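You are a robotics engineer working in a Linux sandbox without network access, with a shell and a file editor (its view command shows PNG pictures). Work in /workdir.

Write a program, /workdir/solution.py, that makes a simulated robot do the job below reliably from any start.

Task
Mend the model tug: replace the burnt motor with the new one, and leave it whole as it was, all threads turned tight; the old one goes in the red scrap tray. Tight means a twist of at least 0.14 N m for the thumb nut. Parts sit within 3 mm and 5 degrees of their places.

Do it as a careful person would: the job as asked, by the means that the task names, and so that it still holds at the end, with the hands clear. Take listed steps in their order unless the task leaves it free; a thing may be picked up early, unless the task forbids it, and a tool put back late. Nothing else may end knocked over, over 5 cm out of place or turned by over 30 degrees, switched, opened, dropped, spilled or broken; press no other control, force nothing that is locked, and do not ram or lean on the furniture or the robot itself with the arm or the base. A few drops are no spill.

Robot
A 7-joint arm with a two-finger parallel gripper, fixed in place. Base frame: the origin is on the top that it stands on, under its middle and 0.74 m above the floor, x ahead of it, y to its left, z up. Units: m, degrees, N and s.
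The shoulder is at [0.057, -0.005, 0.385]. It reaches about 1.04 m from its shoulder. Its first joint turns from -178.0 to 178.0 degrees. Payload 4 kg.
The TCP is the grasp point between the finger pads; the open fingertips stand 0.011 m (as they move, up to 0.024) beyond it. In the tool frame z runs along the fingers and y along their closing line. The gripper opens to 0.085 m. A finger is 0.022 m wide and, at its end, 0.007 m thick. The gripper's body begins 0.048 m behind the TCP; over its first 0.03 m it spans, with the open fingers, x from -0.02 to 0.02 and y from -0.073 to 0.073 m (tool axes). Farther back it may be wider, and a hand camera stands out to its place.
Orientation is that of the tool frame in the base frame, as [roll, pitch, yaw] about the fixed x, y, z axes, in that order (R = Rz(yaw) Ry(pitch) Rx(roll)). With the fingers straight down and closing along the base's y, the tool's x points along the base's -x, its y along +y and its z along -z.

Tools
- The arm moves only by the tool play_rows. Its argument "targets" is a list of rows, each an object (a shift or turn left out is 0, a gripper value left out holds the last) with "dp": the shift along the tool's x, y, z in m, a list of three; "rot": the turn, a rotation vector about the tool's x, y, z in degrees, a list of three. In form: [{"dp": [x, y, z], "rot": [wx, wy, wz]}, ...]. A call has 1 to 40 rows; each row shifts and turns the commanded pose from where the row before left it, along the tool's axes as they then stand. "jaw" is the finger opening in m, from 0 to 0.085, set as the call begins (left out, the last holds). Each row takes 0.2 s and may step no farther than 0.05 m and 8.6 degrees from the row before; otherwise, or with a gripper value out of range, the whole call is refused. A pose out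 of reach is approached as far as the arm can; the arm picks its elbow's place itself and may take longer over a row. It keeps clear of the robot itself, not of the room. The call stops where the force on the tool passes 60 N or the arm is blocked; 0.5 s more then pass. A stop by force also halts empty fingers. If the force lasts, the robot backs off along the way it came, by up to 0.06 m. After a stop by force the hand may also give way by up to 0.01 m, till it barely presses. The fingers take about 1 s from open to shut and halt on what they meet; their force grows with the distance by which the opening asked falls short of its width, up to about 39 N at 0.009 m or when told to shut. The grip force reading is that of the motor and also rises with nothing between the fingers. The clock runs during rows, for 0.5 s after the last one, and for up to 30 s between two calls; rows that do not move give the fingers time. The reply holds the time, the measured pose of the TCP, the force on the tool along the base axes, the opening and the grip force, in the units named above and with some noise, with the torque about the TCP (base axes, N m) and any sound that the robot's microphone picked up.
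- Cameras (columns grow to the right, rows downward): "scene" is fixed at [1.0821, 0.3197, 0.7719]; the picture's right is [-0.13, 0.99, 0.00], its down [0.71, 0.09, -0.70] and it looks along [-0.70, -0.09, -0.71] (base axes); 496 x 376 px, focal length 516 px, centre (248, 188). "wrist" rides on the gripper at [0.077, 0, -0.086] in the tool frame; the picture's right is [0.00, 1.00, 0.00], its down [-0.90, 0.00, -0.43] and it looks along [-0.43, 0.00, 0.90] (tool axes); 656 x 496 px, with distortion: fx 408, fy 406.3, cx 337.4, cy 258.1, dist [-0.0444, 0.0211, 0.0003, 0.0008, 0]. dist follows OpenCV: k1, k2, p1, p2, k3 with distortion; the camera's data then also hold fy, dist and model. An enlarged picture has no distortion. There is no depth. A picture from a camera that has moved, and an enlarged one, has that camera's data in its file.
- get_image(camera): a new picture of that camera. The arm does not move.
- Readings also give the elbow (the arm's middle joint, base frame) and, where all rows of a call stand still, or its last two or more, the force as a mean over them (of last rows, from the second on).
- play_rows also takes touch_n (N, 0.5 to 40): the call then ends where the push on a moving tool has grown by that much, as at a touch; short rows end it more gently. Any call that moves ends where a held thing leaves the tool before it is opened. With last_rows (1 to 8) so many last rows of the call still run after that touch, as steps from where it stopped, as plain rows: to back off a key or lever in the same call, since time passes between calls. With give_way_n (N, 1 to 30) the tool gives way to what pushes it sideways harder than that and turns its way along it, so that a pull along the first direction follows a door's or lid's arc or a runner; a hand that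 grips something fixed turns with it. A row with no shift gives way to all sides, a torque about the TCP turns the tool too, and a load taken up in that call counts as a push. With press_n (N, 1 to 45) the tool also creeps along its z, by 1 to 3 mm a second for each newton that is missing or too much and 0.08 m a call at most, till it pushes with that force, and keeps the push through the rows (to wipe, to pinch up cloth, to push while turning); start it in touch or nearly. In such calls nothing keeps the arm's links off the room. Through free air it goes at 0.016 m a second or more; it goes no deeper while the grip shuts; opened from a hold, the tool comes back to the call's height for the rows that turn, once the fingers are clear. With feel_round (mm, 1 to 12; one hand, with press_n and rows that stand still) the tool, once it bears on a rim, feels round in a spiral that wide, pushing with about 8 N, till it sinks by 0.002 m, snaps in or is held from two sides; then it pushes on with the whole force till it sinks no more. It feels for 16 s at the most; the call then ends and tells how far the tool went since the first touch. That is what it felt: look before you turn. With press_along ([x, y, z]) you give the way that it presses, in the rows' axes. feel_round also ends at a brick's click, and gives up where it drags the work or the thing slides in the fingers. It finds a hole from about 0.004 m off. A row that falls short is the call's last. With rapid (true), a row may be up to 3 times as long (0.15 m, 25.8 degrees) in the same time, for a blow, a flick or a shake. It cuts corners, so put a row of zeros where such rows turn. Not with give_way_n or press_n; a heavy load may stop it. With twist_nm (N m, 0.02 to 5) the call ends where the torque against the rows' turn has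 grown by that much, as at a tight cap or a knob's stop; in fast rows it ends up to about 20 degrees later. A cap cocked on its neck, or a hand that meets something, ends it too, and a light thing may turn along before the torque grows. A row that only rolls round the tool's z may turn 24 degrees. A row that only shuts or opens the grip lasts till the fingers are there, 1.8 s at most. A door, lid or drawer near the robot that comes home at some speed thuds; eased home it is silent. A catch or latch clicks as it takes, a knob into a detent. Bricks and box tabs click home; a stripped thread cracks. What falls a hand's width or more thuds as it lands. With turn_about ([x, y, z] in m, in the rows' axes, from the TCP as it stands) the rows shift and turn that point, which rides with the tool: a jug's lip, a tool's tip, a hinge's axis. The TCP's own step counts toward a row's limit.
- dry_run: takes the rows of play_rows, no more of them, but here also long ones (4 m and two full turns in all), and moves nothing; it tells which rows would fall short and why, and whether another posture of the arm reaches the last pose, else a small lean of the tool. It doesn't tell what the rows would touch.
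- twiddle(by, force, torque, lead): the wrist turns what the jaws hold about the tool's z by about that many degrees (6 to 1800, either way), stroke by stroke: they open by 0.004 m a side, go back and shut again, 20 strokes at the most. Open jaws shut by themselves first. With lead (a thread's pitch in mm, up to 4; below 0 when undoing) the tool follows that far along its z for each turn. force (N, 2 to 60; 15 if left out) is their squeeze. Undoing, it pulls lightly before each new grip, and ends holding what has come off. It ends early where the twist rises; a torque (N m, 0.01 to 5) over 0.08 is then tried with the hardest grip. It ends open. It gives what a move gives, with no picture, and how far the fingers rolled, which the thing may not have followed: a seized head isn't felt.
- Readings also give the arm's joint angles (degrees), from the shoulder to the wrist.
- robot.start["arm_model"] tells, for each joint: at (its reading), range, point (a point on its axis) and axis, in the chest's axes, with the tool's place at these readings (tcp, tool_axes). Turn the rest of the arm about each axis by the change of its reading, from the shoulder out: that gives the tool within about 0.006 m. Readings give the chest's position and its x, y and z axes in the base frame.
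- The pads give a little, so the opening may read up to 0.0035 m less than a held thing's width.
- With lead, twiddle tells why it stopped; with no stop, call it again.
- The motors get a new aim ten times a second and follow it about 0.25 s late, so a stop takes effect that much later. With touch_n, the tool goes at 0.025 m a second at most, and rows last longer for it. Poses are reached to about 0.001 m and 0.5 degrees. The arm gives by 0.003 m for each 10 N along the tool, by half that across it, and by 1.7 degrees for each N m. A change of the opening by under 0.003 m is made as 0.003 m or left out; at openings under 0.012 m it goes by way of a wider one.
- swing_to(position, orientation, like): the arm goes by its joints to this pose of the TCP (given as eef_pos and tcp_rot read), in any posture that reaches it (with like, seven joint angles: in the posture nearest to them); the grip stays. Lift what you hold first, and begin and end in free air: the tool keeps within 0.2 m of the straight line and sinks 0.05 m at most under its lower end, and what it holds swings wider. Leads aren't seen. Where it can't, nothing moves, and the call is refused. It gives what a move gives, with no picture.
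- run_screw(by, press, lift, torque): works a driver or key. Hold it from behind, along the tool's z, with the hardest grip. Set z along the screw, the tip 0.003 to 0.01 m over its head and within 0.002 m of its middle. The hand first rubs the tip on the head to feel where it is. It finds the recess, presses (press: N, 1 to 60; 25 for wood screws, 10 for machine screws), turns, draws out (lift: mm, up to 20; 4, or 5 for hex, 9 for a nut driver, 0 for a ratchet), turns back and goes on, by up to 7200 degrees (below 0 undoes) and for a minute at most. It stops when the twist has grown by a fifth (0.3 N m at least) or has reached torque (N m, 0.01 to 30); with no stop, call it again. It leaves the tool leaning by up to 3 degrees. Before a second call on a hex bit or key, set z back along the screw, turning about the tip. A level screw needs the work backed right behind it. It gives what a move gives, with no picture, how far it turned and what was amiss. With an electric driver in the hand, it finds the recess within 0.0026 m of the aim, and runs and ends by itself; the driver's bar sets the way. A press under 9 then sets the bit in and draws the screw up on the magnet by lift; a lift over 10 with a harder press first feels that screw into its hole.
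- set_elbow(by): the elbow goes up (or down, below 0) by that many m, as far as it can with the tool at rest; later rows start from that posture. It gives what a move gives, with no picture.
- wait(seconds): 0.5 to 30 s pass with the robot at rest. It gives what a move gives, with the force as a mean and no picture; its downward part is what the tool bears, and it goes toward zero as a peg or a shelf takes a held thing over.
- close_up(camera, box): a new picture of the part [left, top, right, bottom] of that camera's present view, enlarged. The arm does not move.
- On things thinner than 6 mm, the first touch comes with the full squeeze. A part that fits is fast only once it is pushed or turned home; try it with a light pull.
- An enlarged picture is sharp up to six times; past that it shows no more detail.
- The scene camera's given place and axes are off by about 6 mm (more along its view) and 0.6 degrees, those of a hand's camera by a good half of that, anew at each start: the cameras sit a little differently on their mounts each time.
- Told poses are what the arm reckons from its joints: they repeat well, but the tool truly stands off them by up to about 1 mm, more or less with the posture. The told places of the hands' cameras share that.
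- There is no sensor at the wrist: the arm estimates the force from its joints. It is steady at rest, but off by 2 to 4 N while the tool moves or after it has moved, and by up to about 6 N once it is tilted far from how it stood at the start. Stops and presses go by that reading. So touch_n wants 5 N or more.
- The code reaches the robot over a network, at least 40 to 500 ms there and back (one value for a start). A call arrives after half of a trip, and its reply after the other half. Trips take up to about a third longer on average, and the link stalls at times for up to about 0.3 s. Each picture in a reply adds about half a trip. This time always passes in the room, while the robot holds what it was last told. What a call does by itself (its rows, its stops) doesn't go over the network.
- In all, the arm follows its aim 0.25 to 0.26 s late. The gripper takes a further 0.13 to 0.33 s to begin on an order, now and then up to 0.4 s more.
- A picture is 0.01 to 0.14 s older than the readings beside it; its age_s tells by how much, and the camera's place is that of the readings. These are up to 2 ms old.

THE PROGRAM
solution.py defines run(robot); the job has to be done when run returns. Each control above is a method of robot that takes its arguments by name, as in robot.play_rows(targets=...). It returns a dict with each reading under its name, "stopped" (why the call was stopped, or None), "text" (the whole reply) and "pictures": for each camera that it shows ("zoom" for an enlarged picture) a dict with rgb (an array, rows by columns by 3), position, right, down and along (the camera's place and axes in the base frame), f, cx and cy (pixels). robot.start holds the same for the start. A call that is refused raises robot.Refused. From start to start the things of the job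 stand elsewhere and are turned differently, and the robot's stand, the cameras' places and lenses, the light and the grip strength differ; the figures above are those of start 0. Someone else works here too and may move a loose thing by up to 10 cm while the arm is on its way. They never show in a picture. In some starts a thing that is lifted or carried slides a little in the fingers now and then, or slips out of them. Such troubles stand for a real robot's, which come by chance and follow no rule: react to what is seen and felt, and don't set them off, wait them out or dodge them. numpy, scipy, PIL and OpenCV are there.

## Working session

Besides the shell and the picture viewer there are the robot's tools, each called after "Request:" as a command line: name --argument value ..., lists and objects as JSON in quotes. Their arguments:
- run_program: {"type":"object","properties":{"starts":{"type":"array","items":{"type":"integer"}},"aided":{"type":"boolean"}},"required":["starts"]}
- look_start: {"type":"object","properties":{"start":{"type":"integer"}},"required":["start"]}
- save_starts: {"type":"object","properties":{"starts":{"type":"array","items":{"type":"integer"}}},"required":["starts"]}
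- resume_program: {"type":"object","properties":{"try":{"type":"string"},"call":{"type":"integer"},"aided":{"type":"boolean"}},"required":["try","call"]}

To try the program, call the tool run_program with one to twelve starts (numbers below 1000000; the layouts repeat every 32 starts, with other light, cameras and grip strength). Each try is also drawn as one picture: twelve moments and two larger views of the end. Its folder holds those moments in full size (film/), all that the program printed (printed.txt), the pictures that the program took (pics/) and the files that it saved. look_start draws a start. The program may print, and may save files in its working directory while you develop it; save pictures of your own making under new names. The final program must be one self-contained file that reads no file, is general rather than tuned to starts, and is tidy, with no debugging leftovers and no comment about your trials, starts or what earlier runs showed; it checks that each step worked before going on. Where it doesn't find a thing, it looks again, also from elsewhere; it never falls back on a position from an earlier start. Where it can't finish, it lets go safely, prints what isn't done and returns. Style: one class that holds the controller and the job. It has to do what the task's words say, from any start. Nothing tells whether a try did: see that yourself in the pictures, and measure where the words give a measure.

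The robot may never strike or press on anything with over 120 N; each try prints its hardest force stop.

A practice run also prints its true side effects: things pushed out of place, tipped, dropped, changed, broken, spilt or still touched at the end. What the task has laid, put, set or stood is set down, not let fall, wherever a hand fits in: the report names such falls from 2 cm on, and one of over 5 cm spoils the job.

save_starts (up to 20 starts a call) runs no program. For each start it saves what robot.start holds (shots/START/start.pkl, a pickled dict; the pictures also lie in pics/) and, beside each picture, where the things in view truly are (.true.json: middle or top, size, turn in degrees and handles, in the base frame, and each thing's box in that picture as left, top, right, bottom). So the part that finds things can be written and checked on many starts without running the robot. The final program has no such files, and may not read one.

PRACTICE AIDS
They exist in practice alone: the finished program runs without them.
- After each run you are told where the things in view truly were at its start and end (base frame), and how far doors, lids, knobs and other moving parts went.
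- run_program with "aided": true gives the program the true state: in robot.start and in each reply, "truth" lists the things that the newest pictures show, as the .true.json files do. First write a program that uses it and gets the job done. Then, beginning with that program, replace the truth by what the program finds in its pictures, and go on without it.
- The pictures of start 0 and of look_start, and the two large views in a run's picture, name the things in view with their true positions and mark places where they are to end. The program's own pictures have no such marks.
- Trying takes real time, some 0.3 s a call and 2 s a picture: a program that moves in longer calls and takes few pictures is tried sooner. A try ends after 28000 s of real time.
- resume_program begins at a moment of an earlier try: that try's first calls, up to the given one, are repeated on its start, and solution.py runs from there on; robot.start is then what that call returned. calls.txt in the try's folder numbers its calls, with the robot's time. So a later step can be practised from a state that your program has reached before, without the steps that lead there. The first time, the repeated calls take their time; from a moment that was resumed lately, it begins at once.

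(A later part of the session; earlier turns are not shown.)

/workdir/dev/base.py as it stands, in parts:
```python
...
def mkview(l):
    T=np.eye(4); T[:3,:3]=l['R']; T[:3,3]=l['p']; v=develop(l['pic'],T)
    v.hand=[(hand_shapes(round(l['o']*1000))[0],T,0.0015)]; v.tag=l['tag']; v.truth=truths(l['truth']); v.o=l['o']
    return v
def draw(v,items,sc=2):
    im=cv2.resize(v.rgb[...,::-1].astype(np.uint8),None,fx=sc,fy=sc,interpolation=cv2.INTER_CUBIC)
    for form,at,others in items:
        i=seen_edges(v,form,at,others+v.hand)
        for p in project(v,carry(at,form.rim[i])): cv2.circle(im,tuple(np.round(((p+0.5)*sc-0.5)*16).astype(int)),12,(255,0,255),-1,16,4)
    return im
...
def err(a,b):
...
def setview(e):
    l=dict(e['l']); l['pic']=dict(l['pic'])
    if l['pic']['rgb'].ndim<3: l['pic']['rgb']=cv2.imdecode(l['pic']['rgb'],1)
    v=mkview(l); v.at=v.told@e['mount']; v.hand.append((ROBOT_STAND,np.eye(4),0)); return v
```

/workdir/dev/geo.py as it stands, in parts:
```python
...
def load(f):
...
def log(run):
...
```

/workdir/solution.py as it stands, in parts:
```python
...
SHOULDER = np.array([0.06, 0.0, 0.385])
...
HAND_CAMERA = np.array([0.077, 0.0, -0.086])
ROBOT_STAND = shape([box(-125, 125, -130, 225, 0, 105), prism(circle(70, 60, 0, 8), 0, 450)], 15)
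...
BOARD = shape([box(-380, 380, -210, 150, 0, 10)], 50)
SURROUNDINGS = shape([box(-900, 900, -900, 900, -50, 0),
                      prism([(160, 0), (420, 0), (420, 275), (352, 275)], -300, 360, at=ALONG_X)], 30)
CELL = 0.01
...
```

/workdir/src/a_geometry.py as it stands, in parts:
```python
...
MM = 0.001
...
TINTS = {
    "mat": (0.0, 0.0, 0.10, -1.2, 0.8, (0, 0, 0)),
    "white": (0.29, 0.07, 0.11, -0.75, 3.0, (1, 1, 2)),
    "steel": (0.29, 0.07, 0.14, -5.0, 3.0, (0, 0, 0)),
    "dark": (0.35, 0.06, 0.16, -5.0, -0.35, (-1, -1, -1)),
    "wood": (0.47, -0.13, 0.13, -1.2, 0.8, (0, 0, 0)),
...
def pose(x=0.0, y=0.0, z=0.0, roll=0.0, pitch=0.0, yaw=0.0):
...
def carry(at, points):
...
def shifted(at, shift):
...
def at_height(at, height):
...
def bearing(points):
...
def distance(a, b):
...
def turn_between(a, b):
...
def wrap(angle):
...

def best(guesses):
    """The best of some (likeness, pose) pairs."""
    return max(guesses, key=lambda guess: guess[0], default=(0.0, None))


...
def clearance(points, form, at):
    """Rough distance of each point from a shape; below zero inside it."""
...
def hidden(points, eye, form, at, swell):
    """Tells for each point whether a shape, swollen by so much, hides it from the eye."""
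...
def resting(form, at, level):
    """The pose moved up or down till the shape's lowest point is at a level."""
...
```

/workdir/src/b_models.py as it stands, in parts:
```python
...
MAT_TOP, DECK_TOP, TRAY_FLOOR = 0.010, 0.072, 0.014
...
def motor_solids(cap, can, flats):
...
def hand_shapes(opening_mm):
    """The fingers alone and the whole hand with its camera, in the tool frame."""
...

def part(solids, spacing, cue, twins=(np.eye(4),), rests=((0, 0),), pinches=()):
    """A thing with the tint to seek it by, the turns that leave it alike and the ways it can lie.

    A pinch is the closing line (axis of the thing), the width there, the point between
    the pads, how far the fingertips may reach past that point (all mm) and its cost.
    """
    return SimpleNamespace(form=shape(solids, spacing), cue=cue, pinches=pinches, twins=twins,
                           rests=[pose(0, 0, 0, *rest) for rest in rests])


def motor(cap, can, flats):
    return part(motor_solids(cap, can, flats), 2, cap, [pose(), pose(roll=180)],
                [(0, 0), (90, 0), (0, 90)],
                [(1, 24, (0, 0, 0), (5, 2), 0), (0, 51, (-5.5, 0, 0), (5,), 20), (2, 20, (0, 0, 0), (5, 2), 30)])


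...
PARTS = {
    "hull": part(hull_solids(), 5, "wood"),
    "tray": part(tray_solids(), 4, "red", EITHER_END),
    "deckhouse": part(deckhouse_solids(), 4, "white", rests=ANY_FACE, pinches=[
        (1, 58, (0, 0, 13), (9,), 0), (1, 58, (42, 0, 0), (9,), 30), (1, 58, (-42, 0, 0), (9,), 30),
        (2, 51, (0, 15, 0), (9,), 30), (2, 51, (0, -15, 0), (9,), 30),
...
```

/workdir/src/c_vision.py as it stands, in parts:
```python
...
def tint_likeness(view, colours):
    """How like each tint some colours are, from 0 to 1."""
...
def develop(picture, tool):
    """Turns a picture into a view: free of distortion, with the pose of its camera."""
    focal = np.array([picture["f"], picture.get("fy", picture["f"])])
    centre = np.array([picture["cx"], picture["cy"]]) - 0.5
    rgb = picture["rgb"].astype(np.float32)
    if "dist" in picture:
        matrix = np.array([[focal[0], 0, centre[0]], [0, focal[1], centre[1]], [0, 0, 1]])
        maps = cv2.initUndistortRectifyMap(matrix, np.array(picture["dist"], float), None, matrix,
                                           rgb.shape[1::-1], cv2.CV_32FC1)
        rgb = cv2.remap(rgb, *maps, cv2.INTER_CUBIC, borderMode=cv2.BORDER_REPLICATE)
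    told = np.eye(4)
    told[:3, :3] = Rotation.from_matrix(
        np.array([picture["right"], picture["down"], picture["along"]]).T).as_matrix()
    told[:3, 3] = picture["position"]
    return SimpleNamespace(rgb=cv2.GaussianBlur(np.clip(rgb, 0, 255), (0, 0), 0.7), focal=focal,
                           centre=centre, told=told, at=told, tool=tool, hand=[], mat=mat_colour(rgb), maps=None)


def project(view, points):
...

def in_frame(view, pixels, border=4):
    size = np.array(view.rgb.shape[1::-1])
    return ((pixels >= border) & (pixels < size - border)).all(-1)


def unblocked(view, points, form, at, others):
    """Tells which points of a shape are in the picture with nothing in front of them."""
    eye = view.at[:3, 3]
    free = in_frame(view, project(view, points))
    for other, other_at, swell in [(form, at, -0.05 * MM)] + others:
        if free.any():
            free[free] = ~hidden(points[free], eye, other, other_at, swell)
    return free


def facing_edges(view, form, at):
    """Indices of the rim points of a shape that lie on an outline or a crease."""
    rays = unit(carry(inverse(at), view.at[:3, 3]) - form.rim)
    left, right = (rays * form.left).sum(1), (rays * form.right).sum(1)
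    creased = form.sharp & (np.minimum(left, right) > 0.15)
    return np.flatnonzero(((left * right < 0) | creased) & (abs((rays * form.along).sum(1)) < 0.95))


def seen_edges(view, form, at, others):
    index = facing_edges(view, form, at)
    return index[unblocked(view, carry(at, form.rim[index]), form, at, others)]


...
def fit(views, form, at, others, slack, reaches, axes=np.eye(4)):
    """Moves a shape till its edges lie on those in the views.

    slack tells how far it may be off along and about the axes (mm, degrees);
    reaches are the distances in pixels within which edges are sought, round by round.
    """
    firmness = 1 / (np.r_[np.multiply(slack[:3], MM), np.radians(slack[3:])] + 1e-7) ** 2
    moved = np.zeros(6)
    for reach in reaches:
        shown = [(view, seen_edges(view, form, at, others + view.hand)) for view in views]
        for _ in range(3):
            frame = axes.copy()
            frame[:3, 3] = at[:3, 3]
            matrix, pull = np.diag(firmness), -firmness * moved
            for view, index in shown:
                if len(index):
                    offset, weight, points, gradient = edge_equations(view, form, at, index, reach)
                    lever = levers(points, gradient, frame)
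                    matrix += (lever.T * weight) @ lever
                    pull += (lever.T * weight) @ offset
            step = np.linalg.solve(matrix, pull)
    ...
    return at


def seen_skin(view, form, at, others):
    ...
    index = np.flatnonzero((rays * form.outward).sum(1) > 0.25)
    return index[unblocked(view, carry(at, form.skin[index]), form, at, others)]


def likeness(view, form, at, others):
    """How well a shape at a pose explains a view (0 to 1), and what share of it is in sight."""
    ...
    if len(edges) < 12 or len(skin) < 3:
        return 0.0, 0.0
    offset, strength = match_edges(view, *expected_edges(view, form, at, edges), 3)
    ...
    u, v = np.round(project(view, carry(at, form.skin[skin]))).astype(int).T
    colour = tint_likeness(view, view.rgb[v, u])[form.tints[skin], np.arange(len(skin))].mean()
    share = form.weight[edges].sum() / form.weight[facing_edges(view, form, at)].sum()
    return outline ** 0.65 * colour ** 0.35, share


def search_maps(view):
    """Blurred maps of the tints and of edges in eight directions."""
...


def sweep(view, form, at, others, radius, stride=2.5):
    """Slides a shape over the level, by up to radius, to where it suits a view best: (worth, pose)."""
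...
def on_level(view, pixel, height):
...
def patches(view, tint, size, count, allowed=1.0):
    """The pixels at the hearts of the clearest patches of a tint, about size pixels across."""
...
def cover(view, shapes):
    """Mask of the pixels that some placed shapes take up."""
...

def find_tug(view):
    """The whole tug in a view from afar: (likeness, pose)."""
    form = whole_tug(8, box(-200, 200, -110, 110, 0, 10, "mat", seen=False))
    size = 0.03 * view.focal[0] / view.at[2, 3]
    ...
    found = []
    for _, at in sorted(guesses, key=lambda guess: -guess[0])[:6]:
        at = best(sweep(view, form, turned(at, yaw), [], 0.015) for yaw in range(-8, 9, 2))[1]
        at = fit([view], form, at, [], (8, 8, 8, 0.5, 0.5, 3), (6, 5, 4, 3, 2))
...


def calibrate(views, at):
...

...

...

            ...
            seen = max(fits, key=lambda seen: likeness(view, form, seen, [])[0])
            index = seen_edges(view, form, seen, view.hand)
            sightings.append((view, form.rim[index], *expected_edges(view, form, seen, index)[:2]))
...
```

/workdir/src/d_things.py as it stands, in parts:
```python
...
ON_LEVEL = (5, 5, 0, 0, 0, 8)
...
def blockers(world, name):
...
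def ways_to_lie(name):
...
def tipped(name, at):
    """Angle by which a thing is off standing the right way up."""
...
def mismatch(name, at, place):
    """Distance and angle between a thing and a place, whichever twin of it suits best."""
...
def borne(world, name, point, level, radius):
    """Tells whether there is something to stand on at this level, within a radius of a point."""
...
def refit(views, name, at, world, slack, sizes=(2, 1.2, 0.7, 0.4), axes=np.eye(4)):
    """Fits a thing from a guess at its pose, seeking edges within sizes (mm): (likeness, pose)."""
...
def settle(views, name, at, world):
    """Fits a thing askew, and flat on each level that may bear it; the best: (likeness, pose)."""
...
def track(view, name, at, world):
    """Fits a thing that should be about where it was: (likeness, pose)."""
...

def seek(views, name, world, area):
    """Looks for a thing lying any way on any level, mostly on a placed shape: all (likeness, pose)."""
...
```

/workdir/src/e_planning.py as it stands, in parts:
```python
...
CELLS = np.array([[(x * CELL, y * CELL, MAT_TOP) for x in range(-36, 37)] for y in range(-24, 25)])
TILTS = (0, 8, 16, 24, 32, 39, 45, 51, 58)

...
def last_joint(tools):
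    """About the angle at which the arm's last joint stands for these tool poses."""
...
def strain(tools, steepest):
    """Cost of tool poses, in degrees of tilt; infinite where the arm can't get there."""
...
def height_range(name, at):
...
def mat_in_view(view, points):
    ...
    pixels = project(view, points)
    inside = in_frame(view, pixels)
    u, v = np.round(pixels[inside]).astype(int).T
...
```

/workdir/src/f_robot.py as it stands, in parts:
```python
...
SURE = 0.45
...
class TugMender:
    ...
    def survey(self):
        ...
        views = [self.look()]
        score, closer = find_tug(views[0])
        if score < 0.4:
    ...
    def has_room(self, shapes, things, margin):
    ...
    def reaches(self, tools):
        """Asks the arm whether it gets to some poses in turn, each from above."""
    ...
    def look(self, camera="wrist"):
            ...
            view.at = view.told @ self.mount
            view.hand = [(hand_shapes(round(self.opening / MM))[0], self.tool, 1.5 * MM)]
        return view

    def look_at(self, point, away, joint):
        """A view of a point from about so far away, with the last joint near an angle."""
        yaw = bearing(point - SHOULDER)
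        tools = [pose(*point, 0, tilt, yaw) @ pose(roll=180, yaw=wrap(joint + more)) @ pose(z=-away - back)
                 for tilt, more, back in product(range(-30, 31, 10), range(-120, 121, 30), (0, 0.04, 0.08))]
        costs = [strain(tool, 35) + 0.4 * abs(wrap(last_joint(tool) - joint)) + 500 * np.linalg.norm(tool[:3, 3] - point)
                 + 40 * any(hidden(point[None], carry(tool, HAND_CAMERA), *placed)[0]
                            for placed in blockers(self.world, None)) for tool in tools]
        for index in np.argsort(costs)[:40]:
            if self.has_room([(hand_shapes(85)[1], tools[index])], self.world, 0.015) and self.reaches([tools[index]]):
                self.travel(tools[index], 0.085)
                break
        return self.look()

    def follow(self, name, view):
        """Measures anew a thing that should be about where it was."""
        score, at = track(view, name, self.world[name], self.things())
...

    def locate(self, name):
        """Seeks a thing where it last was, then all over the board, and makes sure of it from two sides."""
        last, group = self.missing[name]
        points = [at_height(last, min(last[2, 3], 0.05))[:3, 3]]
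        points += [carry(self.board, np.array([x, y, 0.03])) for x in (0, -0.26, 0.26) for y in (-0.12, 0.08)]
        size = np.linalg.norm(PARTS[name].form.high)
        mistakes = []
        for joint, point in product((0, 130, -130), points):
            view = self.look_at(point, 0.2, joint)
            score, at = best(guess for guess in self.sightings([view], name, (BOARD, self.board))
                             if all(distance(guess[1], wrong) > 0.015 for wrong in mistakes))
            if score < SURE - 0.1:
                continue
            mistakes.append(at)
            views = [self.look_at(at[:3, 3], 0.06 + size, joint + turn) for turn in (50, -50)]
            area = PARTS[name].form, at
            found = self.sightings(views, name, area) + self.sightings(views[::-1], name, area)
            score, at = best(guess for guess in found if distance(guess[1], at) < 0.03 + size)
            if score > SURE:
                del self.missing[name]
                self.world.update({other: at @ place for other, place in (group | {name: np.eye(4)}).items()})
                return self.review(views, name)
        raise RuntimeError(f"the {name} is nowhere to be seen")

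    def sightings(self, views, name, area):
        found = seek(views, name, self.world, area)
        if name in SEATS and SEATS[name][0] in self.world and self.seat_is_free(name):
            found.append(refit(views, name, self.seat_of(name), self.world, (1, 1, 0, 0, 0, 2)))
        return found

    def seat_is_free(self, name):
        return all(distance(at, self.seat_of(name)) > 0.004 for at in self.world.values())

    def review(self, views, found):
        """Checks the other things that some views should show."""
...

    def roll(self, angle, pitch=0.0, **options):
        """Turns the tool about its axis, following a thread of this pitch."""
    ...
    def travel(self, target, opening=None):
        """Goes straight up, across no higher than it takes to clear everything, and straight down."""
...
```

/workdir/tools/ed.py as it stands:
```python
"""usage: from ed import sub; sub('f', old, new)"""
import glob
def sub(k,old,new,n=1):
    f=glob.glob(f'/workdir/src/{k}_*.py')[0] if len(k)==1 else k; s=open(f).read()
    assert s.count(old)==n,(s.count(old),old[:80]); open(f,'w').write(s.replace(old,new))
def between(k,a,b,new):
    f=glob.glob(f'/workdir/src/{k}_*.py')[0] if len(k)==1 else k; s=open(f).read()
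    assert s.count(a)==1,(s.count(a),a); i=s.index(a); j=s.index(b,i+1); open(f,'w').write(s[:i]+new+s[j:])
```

View /workdir/view/a.png

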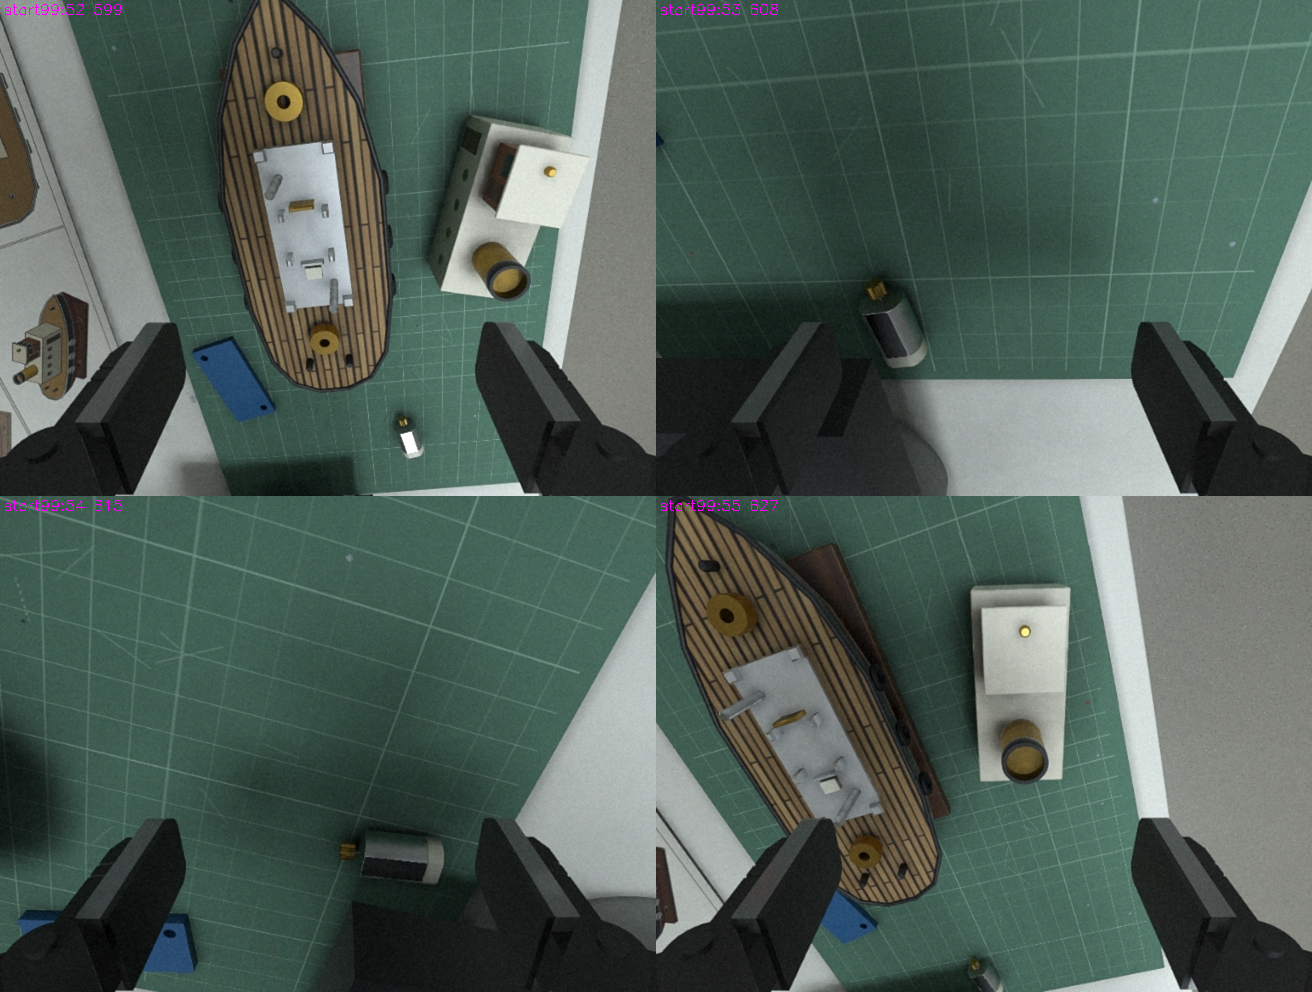

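```bash
cd /workdir && cat > /tmp/t1.py <<'E'
exec(open('/workdir/dev/base.py').read())
V=pickle.load(open('dev/views.pkl','rb')); rng=np.random.default_rng(0)
V=[V[i] for i in rng.permutation(len(V))[:500]]
for e in V:
    l=e['l']
    if l['pic']['rgb'].ndim==3: l['pic']['rgb']=cv2.imencode('.png',l['pic']['rgb'])[1]
pickle.dump(V,open('dev/views500.pkl','wb'))
rows={}
for e in V[:350]:
    v=setview(e); W=e['W']
    for n in W:
        if n not in e['seen'] and not('nut' in n and 'nut' in e['seen']): continue
        if n!='hull' and n!='tray' and tipped(n,W[n])>5: continue
        o=blockers(W,n); f=PARTS[n].form
        if likeness(v,f,W[n],o)[1]<0.3: continue
        sc,at=refit([v],n,W[n],W,(1,1,1,1,1,2))
        sk=seen_skin(v,f,at,o+v.hand)
        if len(sk)<3: continue
        u,w=np.round(project(v,carry(at,f.skin[sk]))).astype(int).T
        c=tint_likeness(v,v.rgb[w,u])[f.tints[sk],np.arange(len(sk))]
        ts=[t for t in set(f.tints[sk]) if (f.tints[sk]==t).sum()>=3]
        if not ts: continue
        g=np.exp(np.mean([np.log(c[f.tints[sk]==t].mean()+0.02) for t in ts]))
        rows.setdefault(n,[]).append((sc,sc*(g/c.mean())**0.35))
for n,r in rows.items():
    r=np.array(r); print(n,len(r),np.percentile(r[:,0],[1,5,25,50]),np.percentile(r[:,1],[1,5,25,50]))
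E
python /tmp/t1.py
```

```text
hull 130 [0.48 0.52 0.63 0.72] [0.5  0.54 0.65 0.73]
deckhouse 153 [0.49 0.55 0.66 0.8 ] [0.5  0.55 0.67 0.81]
aft nut 153 [0.09 0.16 0.7  0.78] [0.11 0.18 0.72 0.77]
clamp 190 [0.36 0.7  0.8  0.85] [0.37 0.71 0.81 0.85]
fore nut 109 [0.11 0.27 0.6  0.75] [0.11 0.26 0.58 0.73]
new motor 86 [0.61 0.65 0.74 0.77] [0.51 0.55 0.7  0.76]
tray 41 [0.46 0.49 0.53 0.69] [0.46 0.5  0.54 0.7 ]
wheelhouse 79 [0.59 0.68 0.72 0.75] [0.59 0.67 0.72 0.76]
funnel 59 [0.59 0.62 0.78 0.81] [0.63 0.67 0.8  0.84]
burnt motor 32 [0.52 0.54 0.59 0.63] [0.51 0.53 0.6  0.63]
```

```bash
cd /workdir && cat > /tmp/e1.py <<'E'
from ed import *
# ---- per tint colour
sub('c','''    colour = tint_likeness(view, view.rgb[v, u])[form.tints[skin], np.arange(len(skin))].mean()
''','''    tints = form.tints[skin]
    marks = tint_likeness(view, view.rgb[v, u])[tints, np.arange(len(skin))]
    kinds, counts = np.unique(tints, return_counts=True)
    colour = np.exp(np.average([np.log(marks[tints == kind].mean() + 0.02) for kind in kinds],
                               weights=np.minimum(counts, 8)))
''')
between('c','def unblocked(','def facing_edges','''def unblocked(view, points, shapes, border=4):
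    """Tells which points are in the picture with none of some placed, swollen shapes in front of them."""
    free = in_frame(view, project(view, points), border)
    for placed in shapes + view.screens:
        if free.any():
            free[free] = ~hidden(points[free], view.at[:3, 3], *placed)
    return free


''')
sub('c','return index[unblocked(view, carry(at, form.rim[index]), form, at, others)]','return index[unblocked(view, carry(at, form.rim[index]), [(form, at, -0.05 * MM)] + others)]')
sub('c','return index[unblocked(view, carry(at, form.skin[index]), form, at, others)]','return index[unblocked(view, carry(at, form.skin[index]), [(form, at, -0.05 * MM)] + others)]')
sub('c','others + view.hand','others',5)
sub('c','seen_edges(view, form, seen, view.hand)','seen_edges(view, form, seen, [])')
sub('c','tool=tool, hand=[], mat','tool=tool, screens=[], mat')
sub('c','def in_frame(view, pixels, border=4):','def in_frame(view, pixels, border):')
sub('e','inside = in_frame(view, pixels)','inside = in_frame(view, pixels, 4)')
sub('c','''def find_tug(view):
    """The whole tug in a view from afar: (likeness, pose)."""
''','''def find_tug(view, *hints):
    """The whole tug in a view from afar, where some poses hint at it or anywhere: (likeness, pose)."""
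''')
sub('c','''    for _, at in sorted(guesses, key=lambda guess: -guess[0])[:6]:
''','''    for _, at in [sweep(view, form, hint, [], 0.04) for hint in hints] + ranked(guesses)[:6]:
''')
sub('a','''def best(guesses):
    """The best of some (likeness, pose) pairs."""
    return max(guesses, key=lambda guess: guess[0], default=(0.0, None))
''','''def ranked(guesses):
    """Some (likeness, pose) pairs, the best first."""
    return sorted(guesses, key=lambda guess: -guess[0])


def best(guesses):
    return (ranked(guesses) or [(0.0, None)])[0]
''')
sub('f','find_tug(views[0])','find_tug(views[0], tug)')
# ---- cues
sub('b','def part(solids, spacing, cue, twins','def part(solids, spacing, cues, twins')
sub('b','A thing with the tint to seek it by','A thing with the tints to seek it by')
sub('b','cue=cue, pinches','cues=cues.split(), pinches')
sub('b','part(motor_solids(cap, can, flats), 2, cap, [','part(motor_solids(cap, can, flats), 2, cap + " brass", [')
between('d','def seek(','    return found\n','''def buried(name, at, shapes):
    """Tells whether a thing at a pose would reach into any of some placed shapes."""
    points = carry(at, PARTS[name].form.outer)
    return any(clearance(points, form, place).min() < -3 * MM for form, place, *_ in shapes)


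def seek(views, name, world, area):
    """Looks for a thing lying any way on any level, mostly on a placed shape: all (likeness, pose)."""
    view, thing, others = views[0], PARTS[name], blockers(world, name)
    span = np.sort(thing.form.high - thing.form.low)
    size = span[1] * view.focal[0] / view.at[2, 3]
    pixels = []
    for cue in thing.cues:
        alike = [other for other in others if list(TINTS).index(cue) in other[0].tints]
        allowed = np.where(cover(view, [(*area, 0)]), 1.0, 0.4) * np.where(cover(view, alike), 0.6, 1.0)
        allowed[cover(view, view.screens)] = 0
        pixels += patches(view, cue, size, 8 // len(thing.cues), allowed.astype(np.float32))
    guesses = []
    for pixel, level in product(pixels, (MAT_TOP, DECK_TOP, 0.1) if thing.pinches else (MAT_TOP,)):
        if borne(world, name, on_level(view, pixel, level + span[0] / 2), level, span[1] / 2):
            for way in ways_to_lie(name):
                lying = resting(thing.form, way, level)
                start = shifted(lying, on_level(view, pixel, level + span[0] / 2) * (1, 1, 0))
                worth, at = sweep(view, thing.form, start, others, 0.5 * span[2] + 0.006, max(2.0, size / 20))
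                guesses.append((worth - 0.02 * (tipped(name, at) > 45), at))
    found, tried = [], []
    for worth, at in ranked(guesses):
        if len(tried) < 12 and worth > 0.4 and all(
                distance(at, other) > 0.008 or turn_between(at, other) > 20 for other in tried):
            tried.append(at)
            at = refit([view], name, at, world, ON_LEVEL, (4, 3, 2))[1]
            score, at = settle(views, name, at, world) if thing.pinches else track(view, name, at, world)
            if not buried(name, at, others):
                found.append((score - 0.04 * (tipped(name, at) > 45), at))
''')
sub('f','view.hand = [(hand_shapes(round(self.opening / MM))[0], self.tool, 1.5 * MM)]','view.screens = [(hand_shapes(round(self.opening / MM))[0], self.tool, 1.5 * MM), (ROBOT_STAND, np.eye(4), 0)]')
import re
s=open('dev/base.py').read()
s=s.replace('v.hand=[(hand_shapes(round(l[\'o\']*1000))[0],T,0.0015)]','v.screens=[(hand_shapes(round(l[\'o\']*1000))[0],T,0.0015),(ROBOT_STAND,np.eye(4),0)]').replace('others+v.hand','others').replace(' v.hand.append((ROBOT_STAND,np.eye(4),0));','')
open('dev/base.py','w').write(s)
E
PYTHONPATH=tools python /tmp/e1.py && grep -n "\.hand\b" src/*.py dev/base.py
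cat > dev/t_seek.py <<'E'
"""t_seek.py name part nparts [count]: seek on logged views; true and false scores"""
exec(open('/workdir/dev/base.py').read())
name,k,n=sys.argv[1],int(sys.argv[2]),int(sys.argv[3]); N=int(sys.argv[4])
V=pickle.load(open('dev/views500.pkl','rb')); T=[];F=[]; pos=neg=0; t0=time.time(); cnt=0
for e in V[k::n]:
    W=dict(e['W']); 
    if name not in W: continue
    tr=W[name]; v=None
    vis=(name in e['seen'] or 'nut' in name and 'nut' in e['seen']) and height_range(name,tr)[0]<0.074 and tipped(name,tr)<4
    if vis and (e['l']['o']<0.06 and distance(pose(*e['l']['p']),tr)<0.04): continue
    if name in e['seen'] and not vis: continue
    if (pos if vis else neg)>=N: continue
    v=setview(e)
    if vis and likeness(v,PARTS[name].form,tr,blockers(W,name))[1]<0.5: continue
    pos+=vis; neg+=not vis
    for o in [name]+(['wheelhouse','funnel'] if name=='deckhouse' else []): W.pop(o)
    f=[g for g in seek([v],name,W,(BOARD,e['H'])) if not buried(name,g[1],[(SURROUNDINGS,e['H'])])]; cnt+=1
    good=[g for g in f if mismatch(name,g[1],tr)[0]<0.004 and mismatch(name,g[1],tr)[1]<10]
    bad=[g for g in f if distance(g[1],tr)>0.035]
    if vis:
        T.append(best(good)[0])
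        if T[-1]<0.5 or best(f)[0]>T[-1]: print('weak',e['run'],e['i'],'%.2f'%T[-1],'best %.2f'%best(f)[0],None if not f else err(best(f)[1],tr).round())
    F.append(best(bad)[0])
    if F[-1]>0.42: print('false',e['run'],e['i'],'%.2f'%F[-1],err(best(bad)[1],e['H']).round())
print(name,'true',len(T),np.percentile(T,[0,10,50]),'false',len(F),np.percentile(F,[50,90,100]),'%.1fs'%((time.time()-t0)/cnt))
E
export OMP_NUM_THREADS=1 OPENBLAS_NUM_THREADS=1; (python dev/t_seek.py "new motor" 0 2 22 > /tmp/o0 2>&1 & python dev/t_seek.py "new motor" 1 2 22 > /tmp/o1 2>&1; wait); cat /tmp/o0 /tmp/o1
```

```text
false 023_start117 10 0.44 [-384.  -31.   20.    0.   -0.   90.]
weak 019_start4 2 0.00 best 0.00 [150. -20.  62.   0.   0.  66.]
false 020_start36 37 0.53 [-49.  -6.  95.  -3.  90.   3.]
weak 019_start0 3 0.00 best 0.63 [-51.  20.  63.  86.   8. -16.]
false 019_start0 3 0.63 [-84.  58.  83.  19. 101.  99.]
false 020_start68 55 0.55 [ 72.  -5.  82.   0.  -0. 180.]
false 020_start50 24 0.71 [  72.    5.  111.    0. -129. -125.]
weak 020_start68 0 0.00 best 0.00 None
false 020_start43 51 0.57 [-194. -358.   30.    1.   90.   -1.]
weak 019_start2 0 0.00 best 0.00 None
weak 023_start105 4 0.00 best 0.28 [154. -82.  62.  -0.  -0.  23.]
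false 020_start68 39 0.65 [-30.  -5.  85.   0.  -0. -90.]
false 020_start68 33 0.64 [ 35. 155.  22.   0. 127. 127.]
false 020_start68 64 0.45 [ 49.  -3.  82.  -6.   2. -89.]
new motor true 22 [0.   0.   0.76] false 29 [0.24 0.63 0.71] 6.2s
false 020_start37 24 0.69 [ 70.  -6.  82.  -0.  -0. 180.]
weak 023_start99 6 0.00 best 0.00 None
weak 023_start96 1 0.00 best 0.00 None
false 022_start44 43 0.47 [ -11. -103.  114. -109.   33.  107.]
weak 023_start102 11 0.00 best -0.04 [-118.  155.   64.   76.   58.   58.]
weak 023_start109 4 0.00 best 0.32 [117.  34.  62.  -0.   0. -15.]
weak 023_start109 35 0.00 best 0.68 [274.   0.  64.  17. 118. 118.]
false 023_start109 35 0.68 [  73.   -8.   84.    0. -127. -127.]
false 020_start48 38 0.64 [-198. -216.   22.    0. -127. -127.]
false 023_start105 8 0.54 [-384. -169.   22.   69.   69.   69.]
false 020_start68 74 0.46 [ -39.   15.   82.   -0.    0. -158.]
false 020_start68 28 0.52 [ 36. -13.  85.   0.  -0. 165.]
weak 019_start3 0 0.00 best 0.00 None
false 020_start43 13 0.51 [-252.  153.   25.   -1. -127. -123.]
weak 023_start99 9 0.00 best -0.04 [-207.  -15.   64.   76.   57.   57.]
new motor true 22 [0.   0.   0.71] false 29 [0.28 0.56 0.69] 5.8s
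```

```bash
cd /workdir && python tools/show.py 4 0.62 019_start4:2 019_start0:3 020_start68:0 023_start105:4 023_start99:6 023_start96:1 023_start102:11 023_start109:35 020_start50:24 020_start68:39 020_start48:38 020_start68:33
```

```text
(no output)
```

View /workdir/view/a.png

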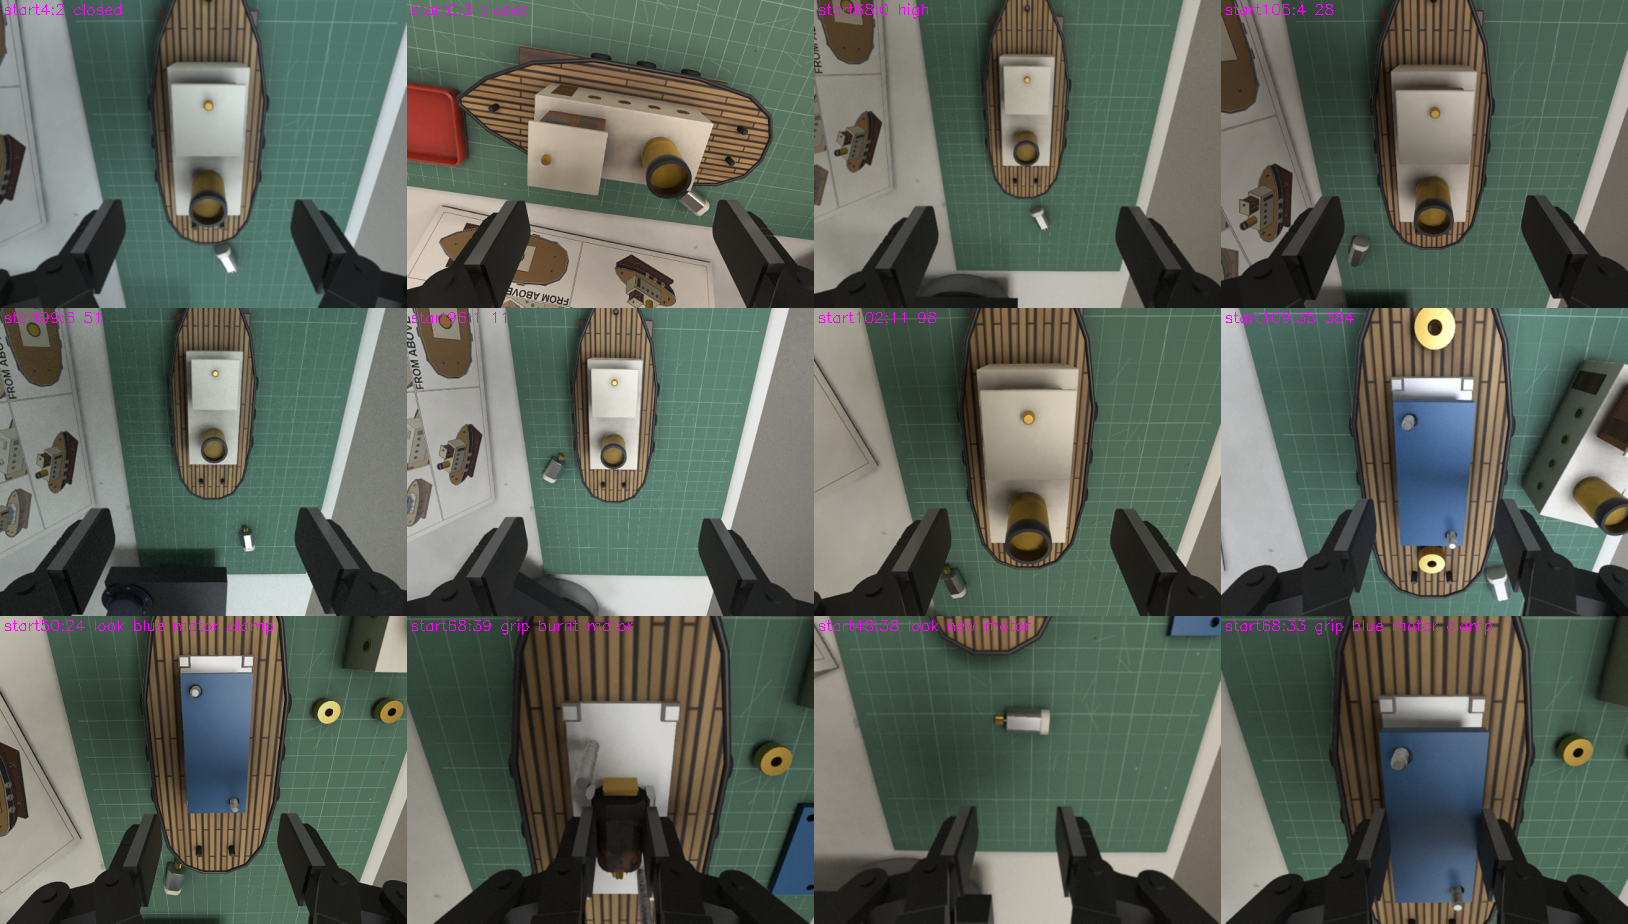

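```bash
cd /workdir && cat > /tmp/e1.py <<'E'
from ed import *
between('d','    pixels = []\n    for cue in thing.cues:','    guesses = []\n','''    clear = ~cover(view, view.screens)
    likely = cover(view, [(*area, 0)]) & ~cover(view, others)
    pixels = [pixel for cue in thing.cues for allowed in (clear & likely, clear & ~likely)
              for pixel in patches(view, cue, size, 3, allowed.astype(np.float32))]
''')
between('d','    found, tried = [], []','    return found\n','''    found, tried = [], []
    for worth, at in ranked(guesses):
        if len(tried) < 12 and worth > 0.4 and sum(distance(at, other) < 0.03 for other in tried) < 4 and all(
                distance(at, other) > 0.008 or turn_between(at, other) > 20 for other in tried):
            if not buried(name, at, others):
                tried.append(at)
                at = refit([view], name, at, world, ON_LEVEL, (4, 3, 2))[1]
                score, at = settle(views, name, at, world) if thing.pinches else track(view, name, at, world)
                if not buried(name, at, others):
                    found.append((score - 0.04 * (tipped(name, at) > 45), at))
''')
E
PYTHONPATH=tools python /tmp/e1.py
cat > dev/t_seek.py <<'E'
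"""t_seek.py name part nparts count: seek on logged views; true and false scores -> /tmp/rows_*"""
exec(open('/workdir/dev/base.py').read())
import inspect
src=open('src/c_vision.py').read(); i=src.index('def likeness('); j=src.index('def search_maps')
body=src[i:j].replace('def likeness','def parts').replace('return 0.0, 0.0','return 0,0,0'); body=body[:body.rindex('    return ')]+'    return outline,colour,share\n'; exec(body)
name,k,n=sys.argv[1],int(sys.argv[2]),int(sys.argv[3]); N=int(sys.argv[4])
V=pickle.load(open('dev/views500.pkl','rb')); T=[];F=[]; pos=neg=0; t0=time.time(); cnt=0; rows=[]
for e in V[k::n]:
    W=dict(e['W']); 
    if name not in W: continue
    tr=W[name]; v=None; seen=name in e['seen'] or 'nut' in name and 'nut' in e['seen']
    vis=seen and height_range(name,tr)[0]<0.074 and tipped(name,tr)<4
    if e['l']['o']<0.06 and e['l']['p'][2]<0.16: continue
    if seen and not vis: continue
    if (pos if vis else neg)>=N: continue
    v=setview(e)
    if vis and likeness(v,PARTS[name].form,tr,blockers(W,name))[1]<0.5: continue
    pos+=vis; neg+=not vis
    for o in [name]+(['wheelhouse','funnel'] if name=='deckhouse' else []): W.pop(o)
    f=[g for g in seek([v],name,W,(BOARD,e['H'])) if not buried(name,g[1],[(SURROUNDINGS,e['H'])])]; cnt+=1
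    good=[g for g in f if mismatch(name,g[1],tr)[0]<0.005 and mismatch(name,g[1],tr)[1]<10]
    bad=[g for g in f if distance(g[1],tr)>0.035]
    P=lambda g:np.array(parts(v,PARTS[name].form,g[1],blockers(W,name)))
    if vis:
        T.append(best(good)[0])
        if good: rows.append((1,*P(best(good))))
        if T[-1]<0.5 or best(f)[0]>T[-1]: print('weak',e['run'],e['i'],'%.2f'%T[-1],'best %.2f'%best(f)[0],None if not f else err(best(f)[1],tr).round())
    F.append(best(bad)[0]); rows+=[(0,*P(g)) for g in bad]
    if F[-1]>0.45: print('false',e['run'],e['i'],'%.2f'%F[-1],err(best(bad)[1],e['H'])[:3].round(),P(best(bad)))
print(name,'true',len(T),np.percentile(T,[0,10,50]),'false',len(F),np.percentile(F,[50,90,100]),'%.1fs'%((time.time()-t0)/cnt))
rows=np.array(rows); np.save(f'/tmp/rows_{name}_{k}.npy',rows); print('true parts',np.percentile(rows[rows[:,0]==1,1:],[0,10,50],axis=0).T.tolist().__repr__() if 0 else np.percentile(rows[rows[:,0]==1,1:],[0,10,50],axis=0).T.ravel())
E
export OMP_NUM_THREADS=1 OPENBLAS_NUM_THREADS=1; (python dev/t_seek.py "new motor" 0 2 22 > /tmp/o0 2>&1 & python dev/t_seek.py "new motor" 1 2 22 > /tmp/o1 2>&1; wait); cat /tmp/o0 /tmp/o1
```

```text
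false 023_start117 10 0.61 [-163.  155.   22.] [0.52 0.99 0.49]
weak 019_start4 2 0.45 best 0.72 [ 191. -290.    2.   25.  114.  114.]
false 019_start4 2 0.72 [  68. -216.   22.] [0.66 0.98 0.21]
false 023_start106 3 0.56 [ 181. -215.   20.] [0.42 0.94 0.24]
false 020_start41 40 0.47 [-385.  -35.   22.] [0.37 0.93 0.4 ]
false 020_start36 37 0.66 [-157. -234.   22.] [0.64 0.98 0.19]
false 019_start0 3 0.63 [-84.  58.  83.] [0.64 0.95 0.37]
false 020_start68 55 0.64 [ -63. -215.   22.] [0.56 0.97 0.25]
false 020_start50 24 0.64 [ -66. -216.   22.] [0.57 0.95 0.22]
false 020_start68 0 0.51 [-402.   45.   30.] [0.41 0.95 0.45]
false 020_start43 51 0.57 [-194. -358.   30.] [0.49 0.91 0.27]
weak 020_start44 2 0.63 best 0.64 [ 283. -111.    2.   12. -121. -121.]
false 020_start44 2 0.64 [  25. -215.   22.] [0.56 0.97 0.27]
false 019_start0 13 0.54 [-48.  -4.  83.] [0.74 0.42 0.33]
false 023_start117 8 0.67 [-324. -215.   22.] [0.6  0.98 0.24]
false 020_start68 85 0.64 [ -63. -215.   22.] [0.58 0.93 0.24]
weak 022_start53 1 0.00 best 0.71 [ -2.   8. -10.  -0.   0.  -0.]
false 022_start53 1 0.47 [-303.  160.   30.] [0.37 0.94 0.32]
false 022_start53 4 0.56 [-275.  156.   22.] [0.46 0.99 0.23]
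new motor true 22 [0.   0.56 0.77] false 24 [0.55 0.65 0.72] 5.1s
true parts [0.5  0.66 0.76 0.38 0.52 0.81 0.54 0.63 0.73]
false 020_start37 24 0.68 [70.  5. 84.] [0.75 0.81 0.19]
false 020_start68 63 0.60 [-143. -233.   22.] [0.5  0.99 0.22]
false 023_start99 6 0.50 [-298.  159.   20.] [0.35 0.98 0.62]
false 019_start16 0 0.53 [-366.  172.   20.] [0.39 0.97 0.57]
false 023_start96 1 0.49 [-315.  176.   22.] [0.39 0.95 0.22]
false 022_start44 43 0.54 [ 43. 156.  22.] [0.43 0.99 0.43]
false 023_start102 11 0.68 [ -35. -215.   22.] [0.62 0.95 0.23]
false 023_start109 4 0.52 [-307.  168.   22.] [0.42 0.96 0.23]
weak 023_start109 35 0.63 best 0.68 [274.   0.  64.  17. 118. 118.]
false 023_start109 35 0.68 [73. -8. 84.] [0.64 0.91 0.41]
false 020_start48 38 0.64 [-198. -216.   22.] [0.57 0.95 0.26]
false 023_start117 9 0.50 [-381.  -94.   22.] [0.4  0.96 0.2 ]
false 023_start105 8 0.55 [-303.  162.   20.] [0.41 0.99 0.48]
false 019_start3 0 0.54 [-301.  158.   20.] [0.39 0.97 0.59]
weak 020_start43 13 0.63 best 0.65 [  25. -228.    2.   41.  102.  102.]
false 020_start43 13 0.65 [ -66. -214.   22.] [0.58 0.97 0.26]
false 023_start99 9 0.63 [  34. -217.   22.] [0.55 0.95 0.3 ]
new motor true 22 [0.53 0.63 0.77] false 24 [0.51 0.67 0.68] 5.9s
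true parts [0.64 0.67 0.74 0.38 0.51 0.81 0.45 0.56 0.72]
```

```bash
cd /workdir && cat > /tmp/e1.py <<'E'
from ed import *
between('d','    found, tried = [], []','    return found\n','''    found, tried = [], []
    for worth, at in ranked(guesses):
        near = [other for other in tried if distance(at, other) < 0.03]
        alike = [other for other in near if distance(at, other) < 0.008 and turn_between(at, other) < 20]
        if len(tried) < 14 and len(near) < 4 and not alike and worth > 0.4 and not buried(name, at, others):
            tried.append(at)
            at = refit([view], name, at, world, ON_LEVEL, (4, 3, 2))[1]
            score, at = settle(views, name, at, world) if thing.pinches else track(view, name, at, world)
            share = np.mean([likeness(each, thing.form, at, others)[1] for each in views])
            if not buried(name, at, others):
                found.append((score * min(1.0, share / 0.5) - 0.04 * (tipped(name, at) > 45), at))
''')
# ---- search
between('f','    def locate(self, name):','    def sightings(','''    def locate(self, name):
        """Seeks a thing where it last was, then farther and farther off, and makes sure of it from two sides."""
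        last, group = self.missing[name]
        size = np.linalg.norm(PARTS[name].form.high)
        mistakes = []
        for joint in (0, 130, -130):
            unseen = self.hiding_places(last)
            while len(unseen):
                view = self.look_at(unseen[0], 0.2, joint)
                shapes = [(form, at, 0.008) for form, at, _ in blockers(self.world, name) + view.screens]
                unseen = unseen[1:][~unblocked(view, unseen[1:], shapes, 60)]
                score, guess = best(found for found in self.sightings([view], name, (BOARD, self.board))
                                    if all(distance(found[1], wrong) > 0.015 for wrong in mistakes))
                if score < SURE - 0.05:
                    continue
                mistakes.append(guess)
                views = [self.look_at(guess[:3, 3], 0.06 + size, joint + turn) for turn in (50, -50)]
                area = PARTS[name].form, guess
                score, at = best(self.sightings(views, name, area) + self.sightings(views[::-1], name, area))
                if score > SURE + 0.05:
                    del self.missing[name]
                    self.world.update({other: at @ place for other, place in (group | {name: np.eye(4)}).items()})
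                    return self.review(views, name)
        raise RuntimeError(f"the {name} is nowhere to be seen")

    def hiding_places(self, last):
        """Free points on and round the board, beginning with the one where a thing last was."""
        points = carry(self.board, SEARCH_GRID)
        for placed in [(ROBOT_STAND, np.eye(4))] + [(PARTS[name].form, at) for name, at in self.world.items()]:
            points = points[clearance(points, *placed) > 0.008]
        first = at_height(last, np.clip(last[2, 3], 0.02, 0.08))[:3, 3]
        return np.r_[[first], points[np.argsort(np.linalg.norm(points - first, axis=1))]]

''')
sub('f','''        found = seek(views, name, self.world, area)
''','''        found = [(score, at) for score, at in seek(views, name, self.world, area)
                 if not buried(name, at, self.fixtures)]
''')
sub('e','TILTS = (','SEARCH_GRID = np.array([(x * CELL, y * CELL, 0.02) for x in range(-45, 46, 5) for y in range(-25, 16, 5)])\nTILTS = (')
between('f','    def look_at(','    def follow(','''    def look_at(self, point, away, joint):
        """A view of a point from about so far away, with the last joint near an angle."""
        yaw = bearing(point - SHOULDER)
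        tools = np.array([pose(*point, 0, tilt, yaw) @ pose(roll=180, yaw=joint + more) @ pose(z=-away - back)
                          for tilt, more, back in product(range(-30, 51, 10), range(-180, 180, 30), (0, 0.04, 0.08))])
        shapes = blockers(self.world, None) + [(ROBOT_STAND, np.eye(4), 0.015)]
        blind = [any(hidden(point[None], carry(tool, HAND_CAMERA), *placed)[0] for placed in shapes) for tool in tools]
        costs = (strain(tools, 55) + 0.4 * abs(wrap(last_joint(tools) - joint)) + 80 * np.array(blind)
                 + 500 * np.linalg.norm(tools[:, :3, 3] - point, axis=1))
        for index in np.argsort(costs)[:40]:
            if self.has_room([(hand_shapes(85)[1], tools[index])], self.world, 0.015) and self.reaches([tools[index]]):
                self.travel(tools[index], 0.085)
                break
        return self.look()

''')
# ---- roll_now
sub('f','''    def roll(self, angle''','''    def roll_now(self):
        """The tool's roll as last_joint reckons it, on the side to which the last joint is wound."""
        return self.joint + wrap(last_joint(self.tool) - self.joint)

    def roll(self, angle''')
E
PYTHONPATH=tools python /tmp/e1.py; grep -n "opening_for\|self.lower\|self.lift" src/f_robot.py
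```

```text
124:                self.lower(MAT_TOP, (8,))
198:        pick_opening = cache(lambda index: self.opening_for(name, at, grips[index], 0))
216:                if self.opening_for(name, poses[goal], grips[index], drops[goal, index]) and (
232:    def opening_for(self, name, at, grip, drop):
271:        opening = self.opening_for(name, self.world[name], grip, 0)
284:        if self.lower(tool[2, 3], (10, 10)) > 1.5 * MM:
297:        if self.lift(0.015, 14):
298:            self.lower(tool[2, 3], (14,))
313:            if self.lower(tool(height)[2, 3], (8, 8)) > 2 * MM:
323:        short = self.lower(tool(drop)[2, 3], (8, 20) if seated else (7, 7), 0.004)
328:        self.let_go(self.opening_for(name, self.placed(parent, place), grip, drop + MM) or self.width + 0.008)
375:        if self.lower(self.over_nut(name, height, yaw)[2, 3], (10, 10)) > 2 * MM:
413:                if not self.lift(0.008, 7):
415:                self.lower(level, (10,))
```

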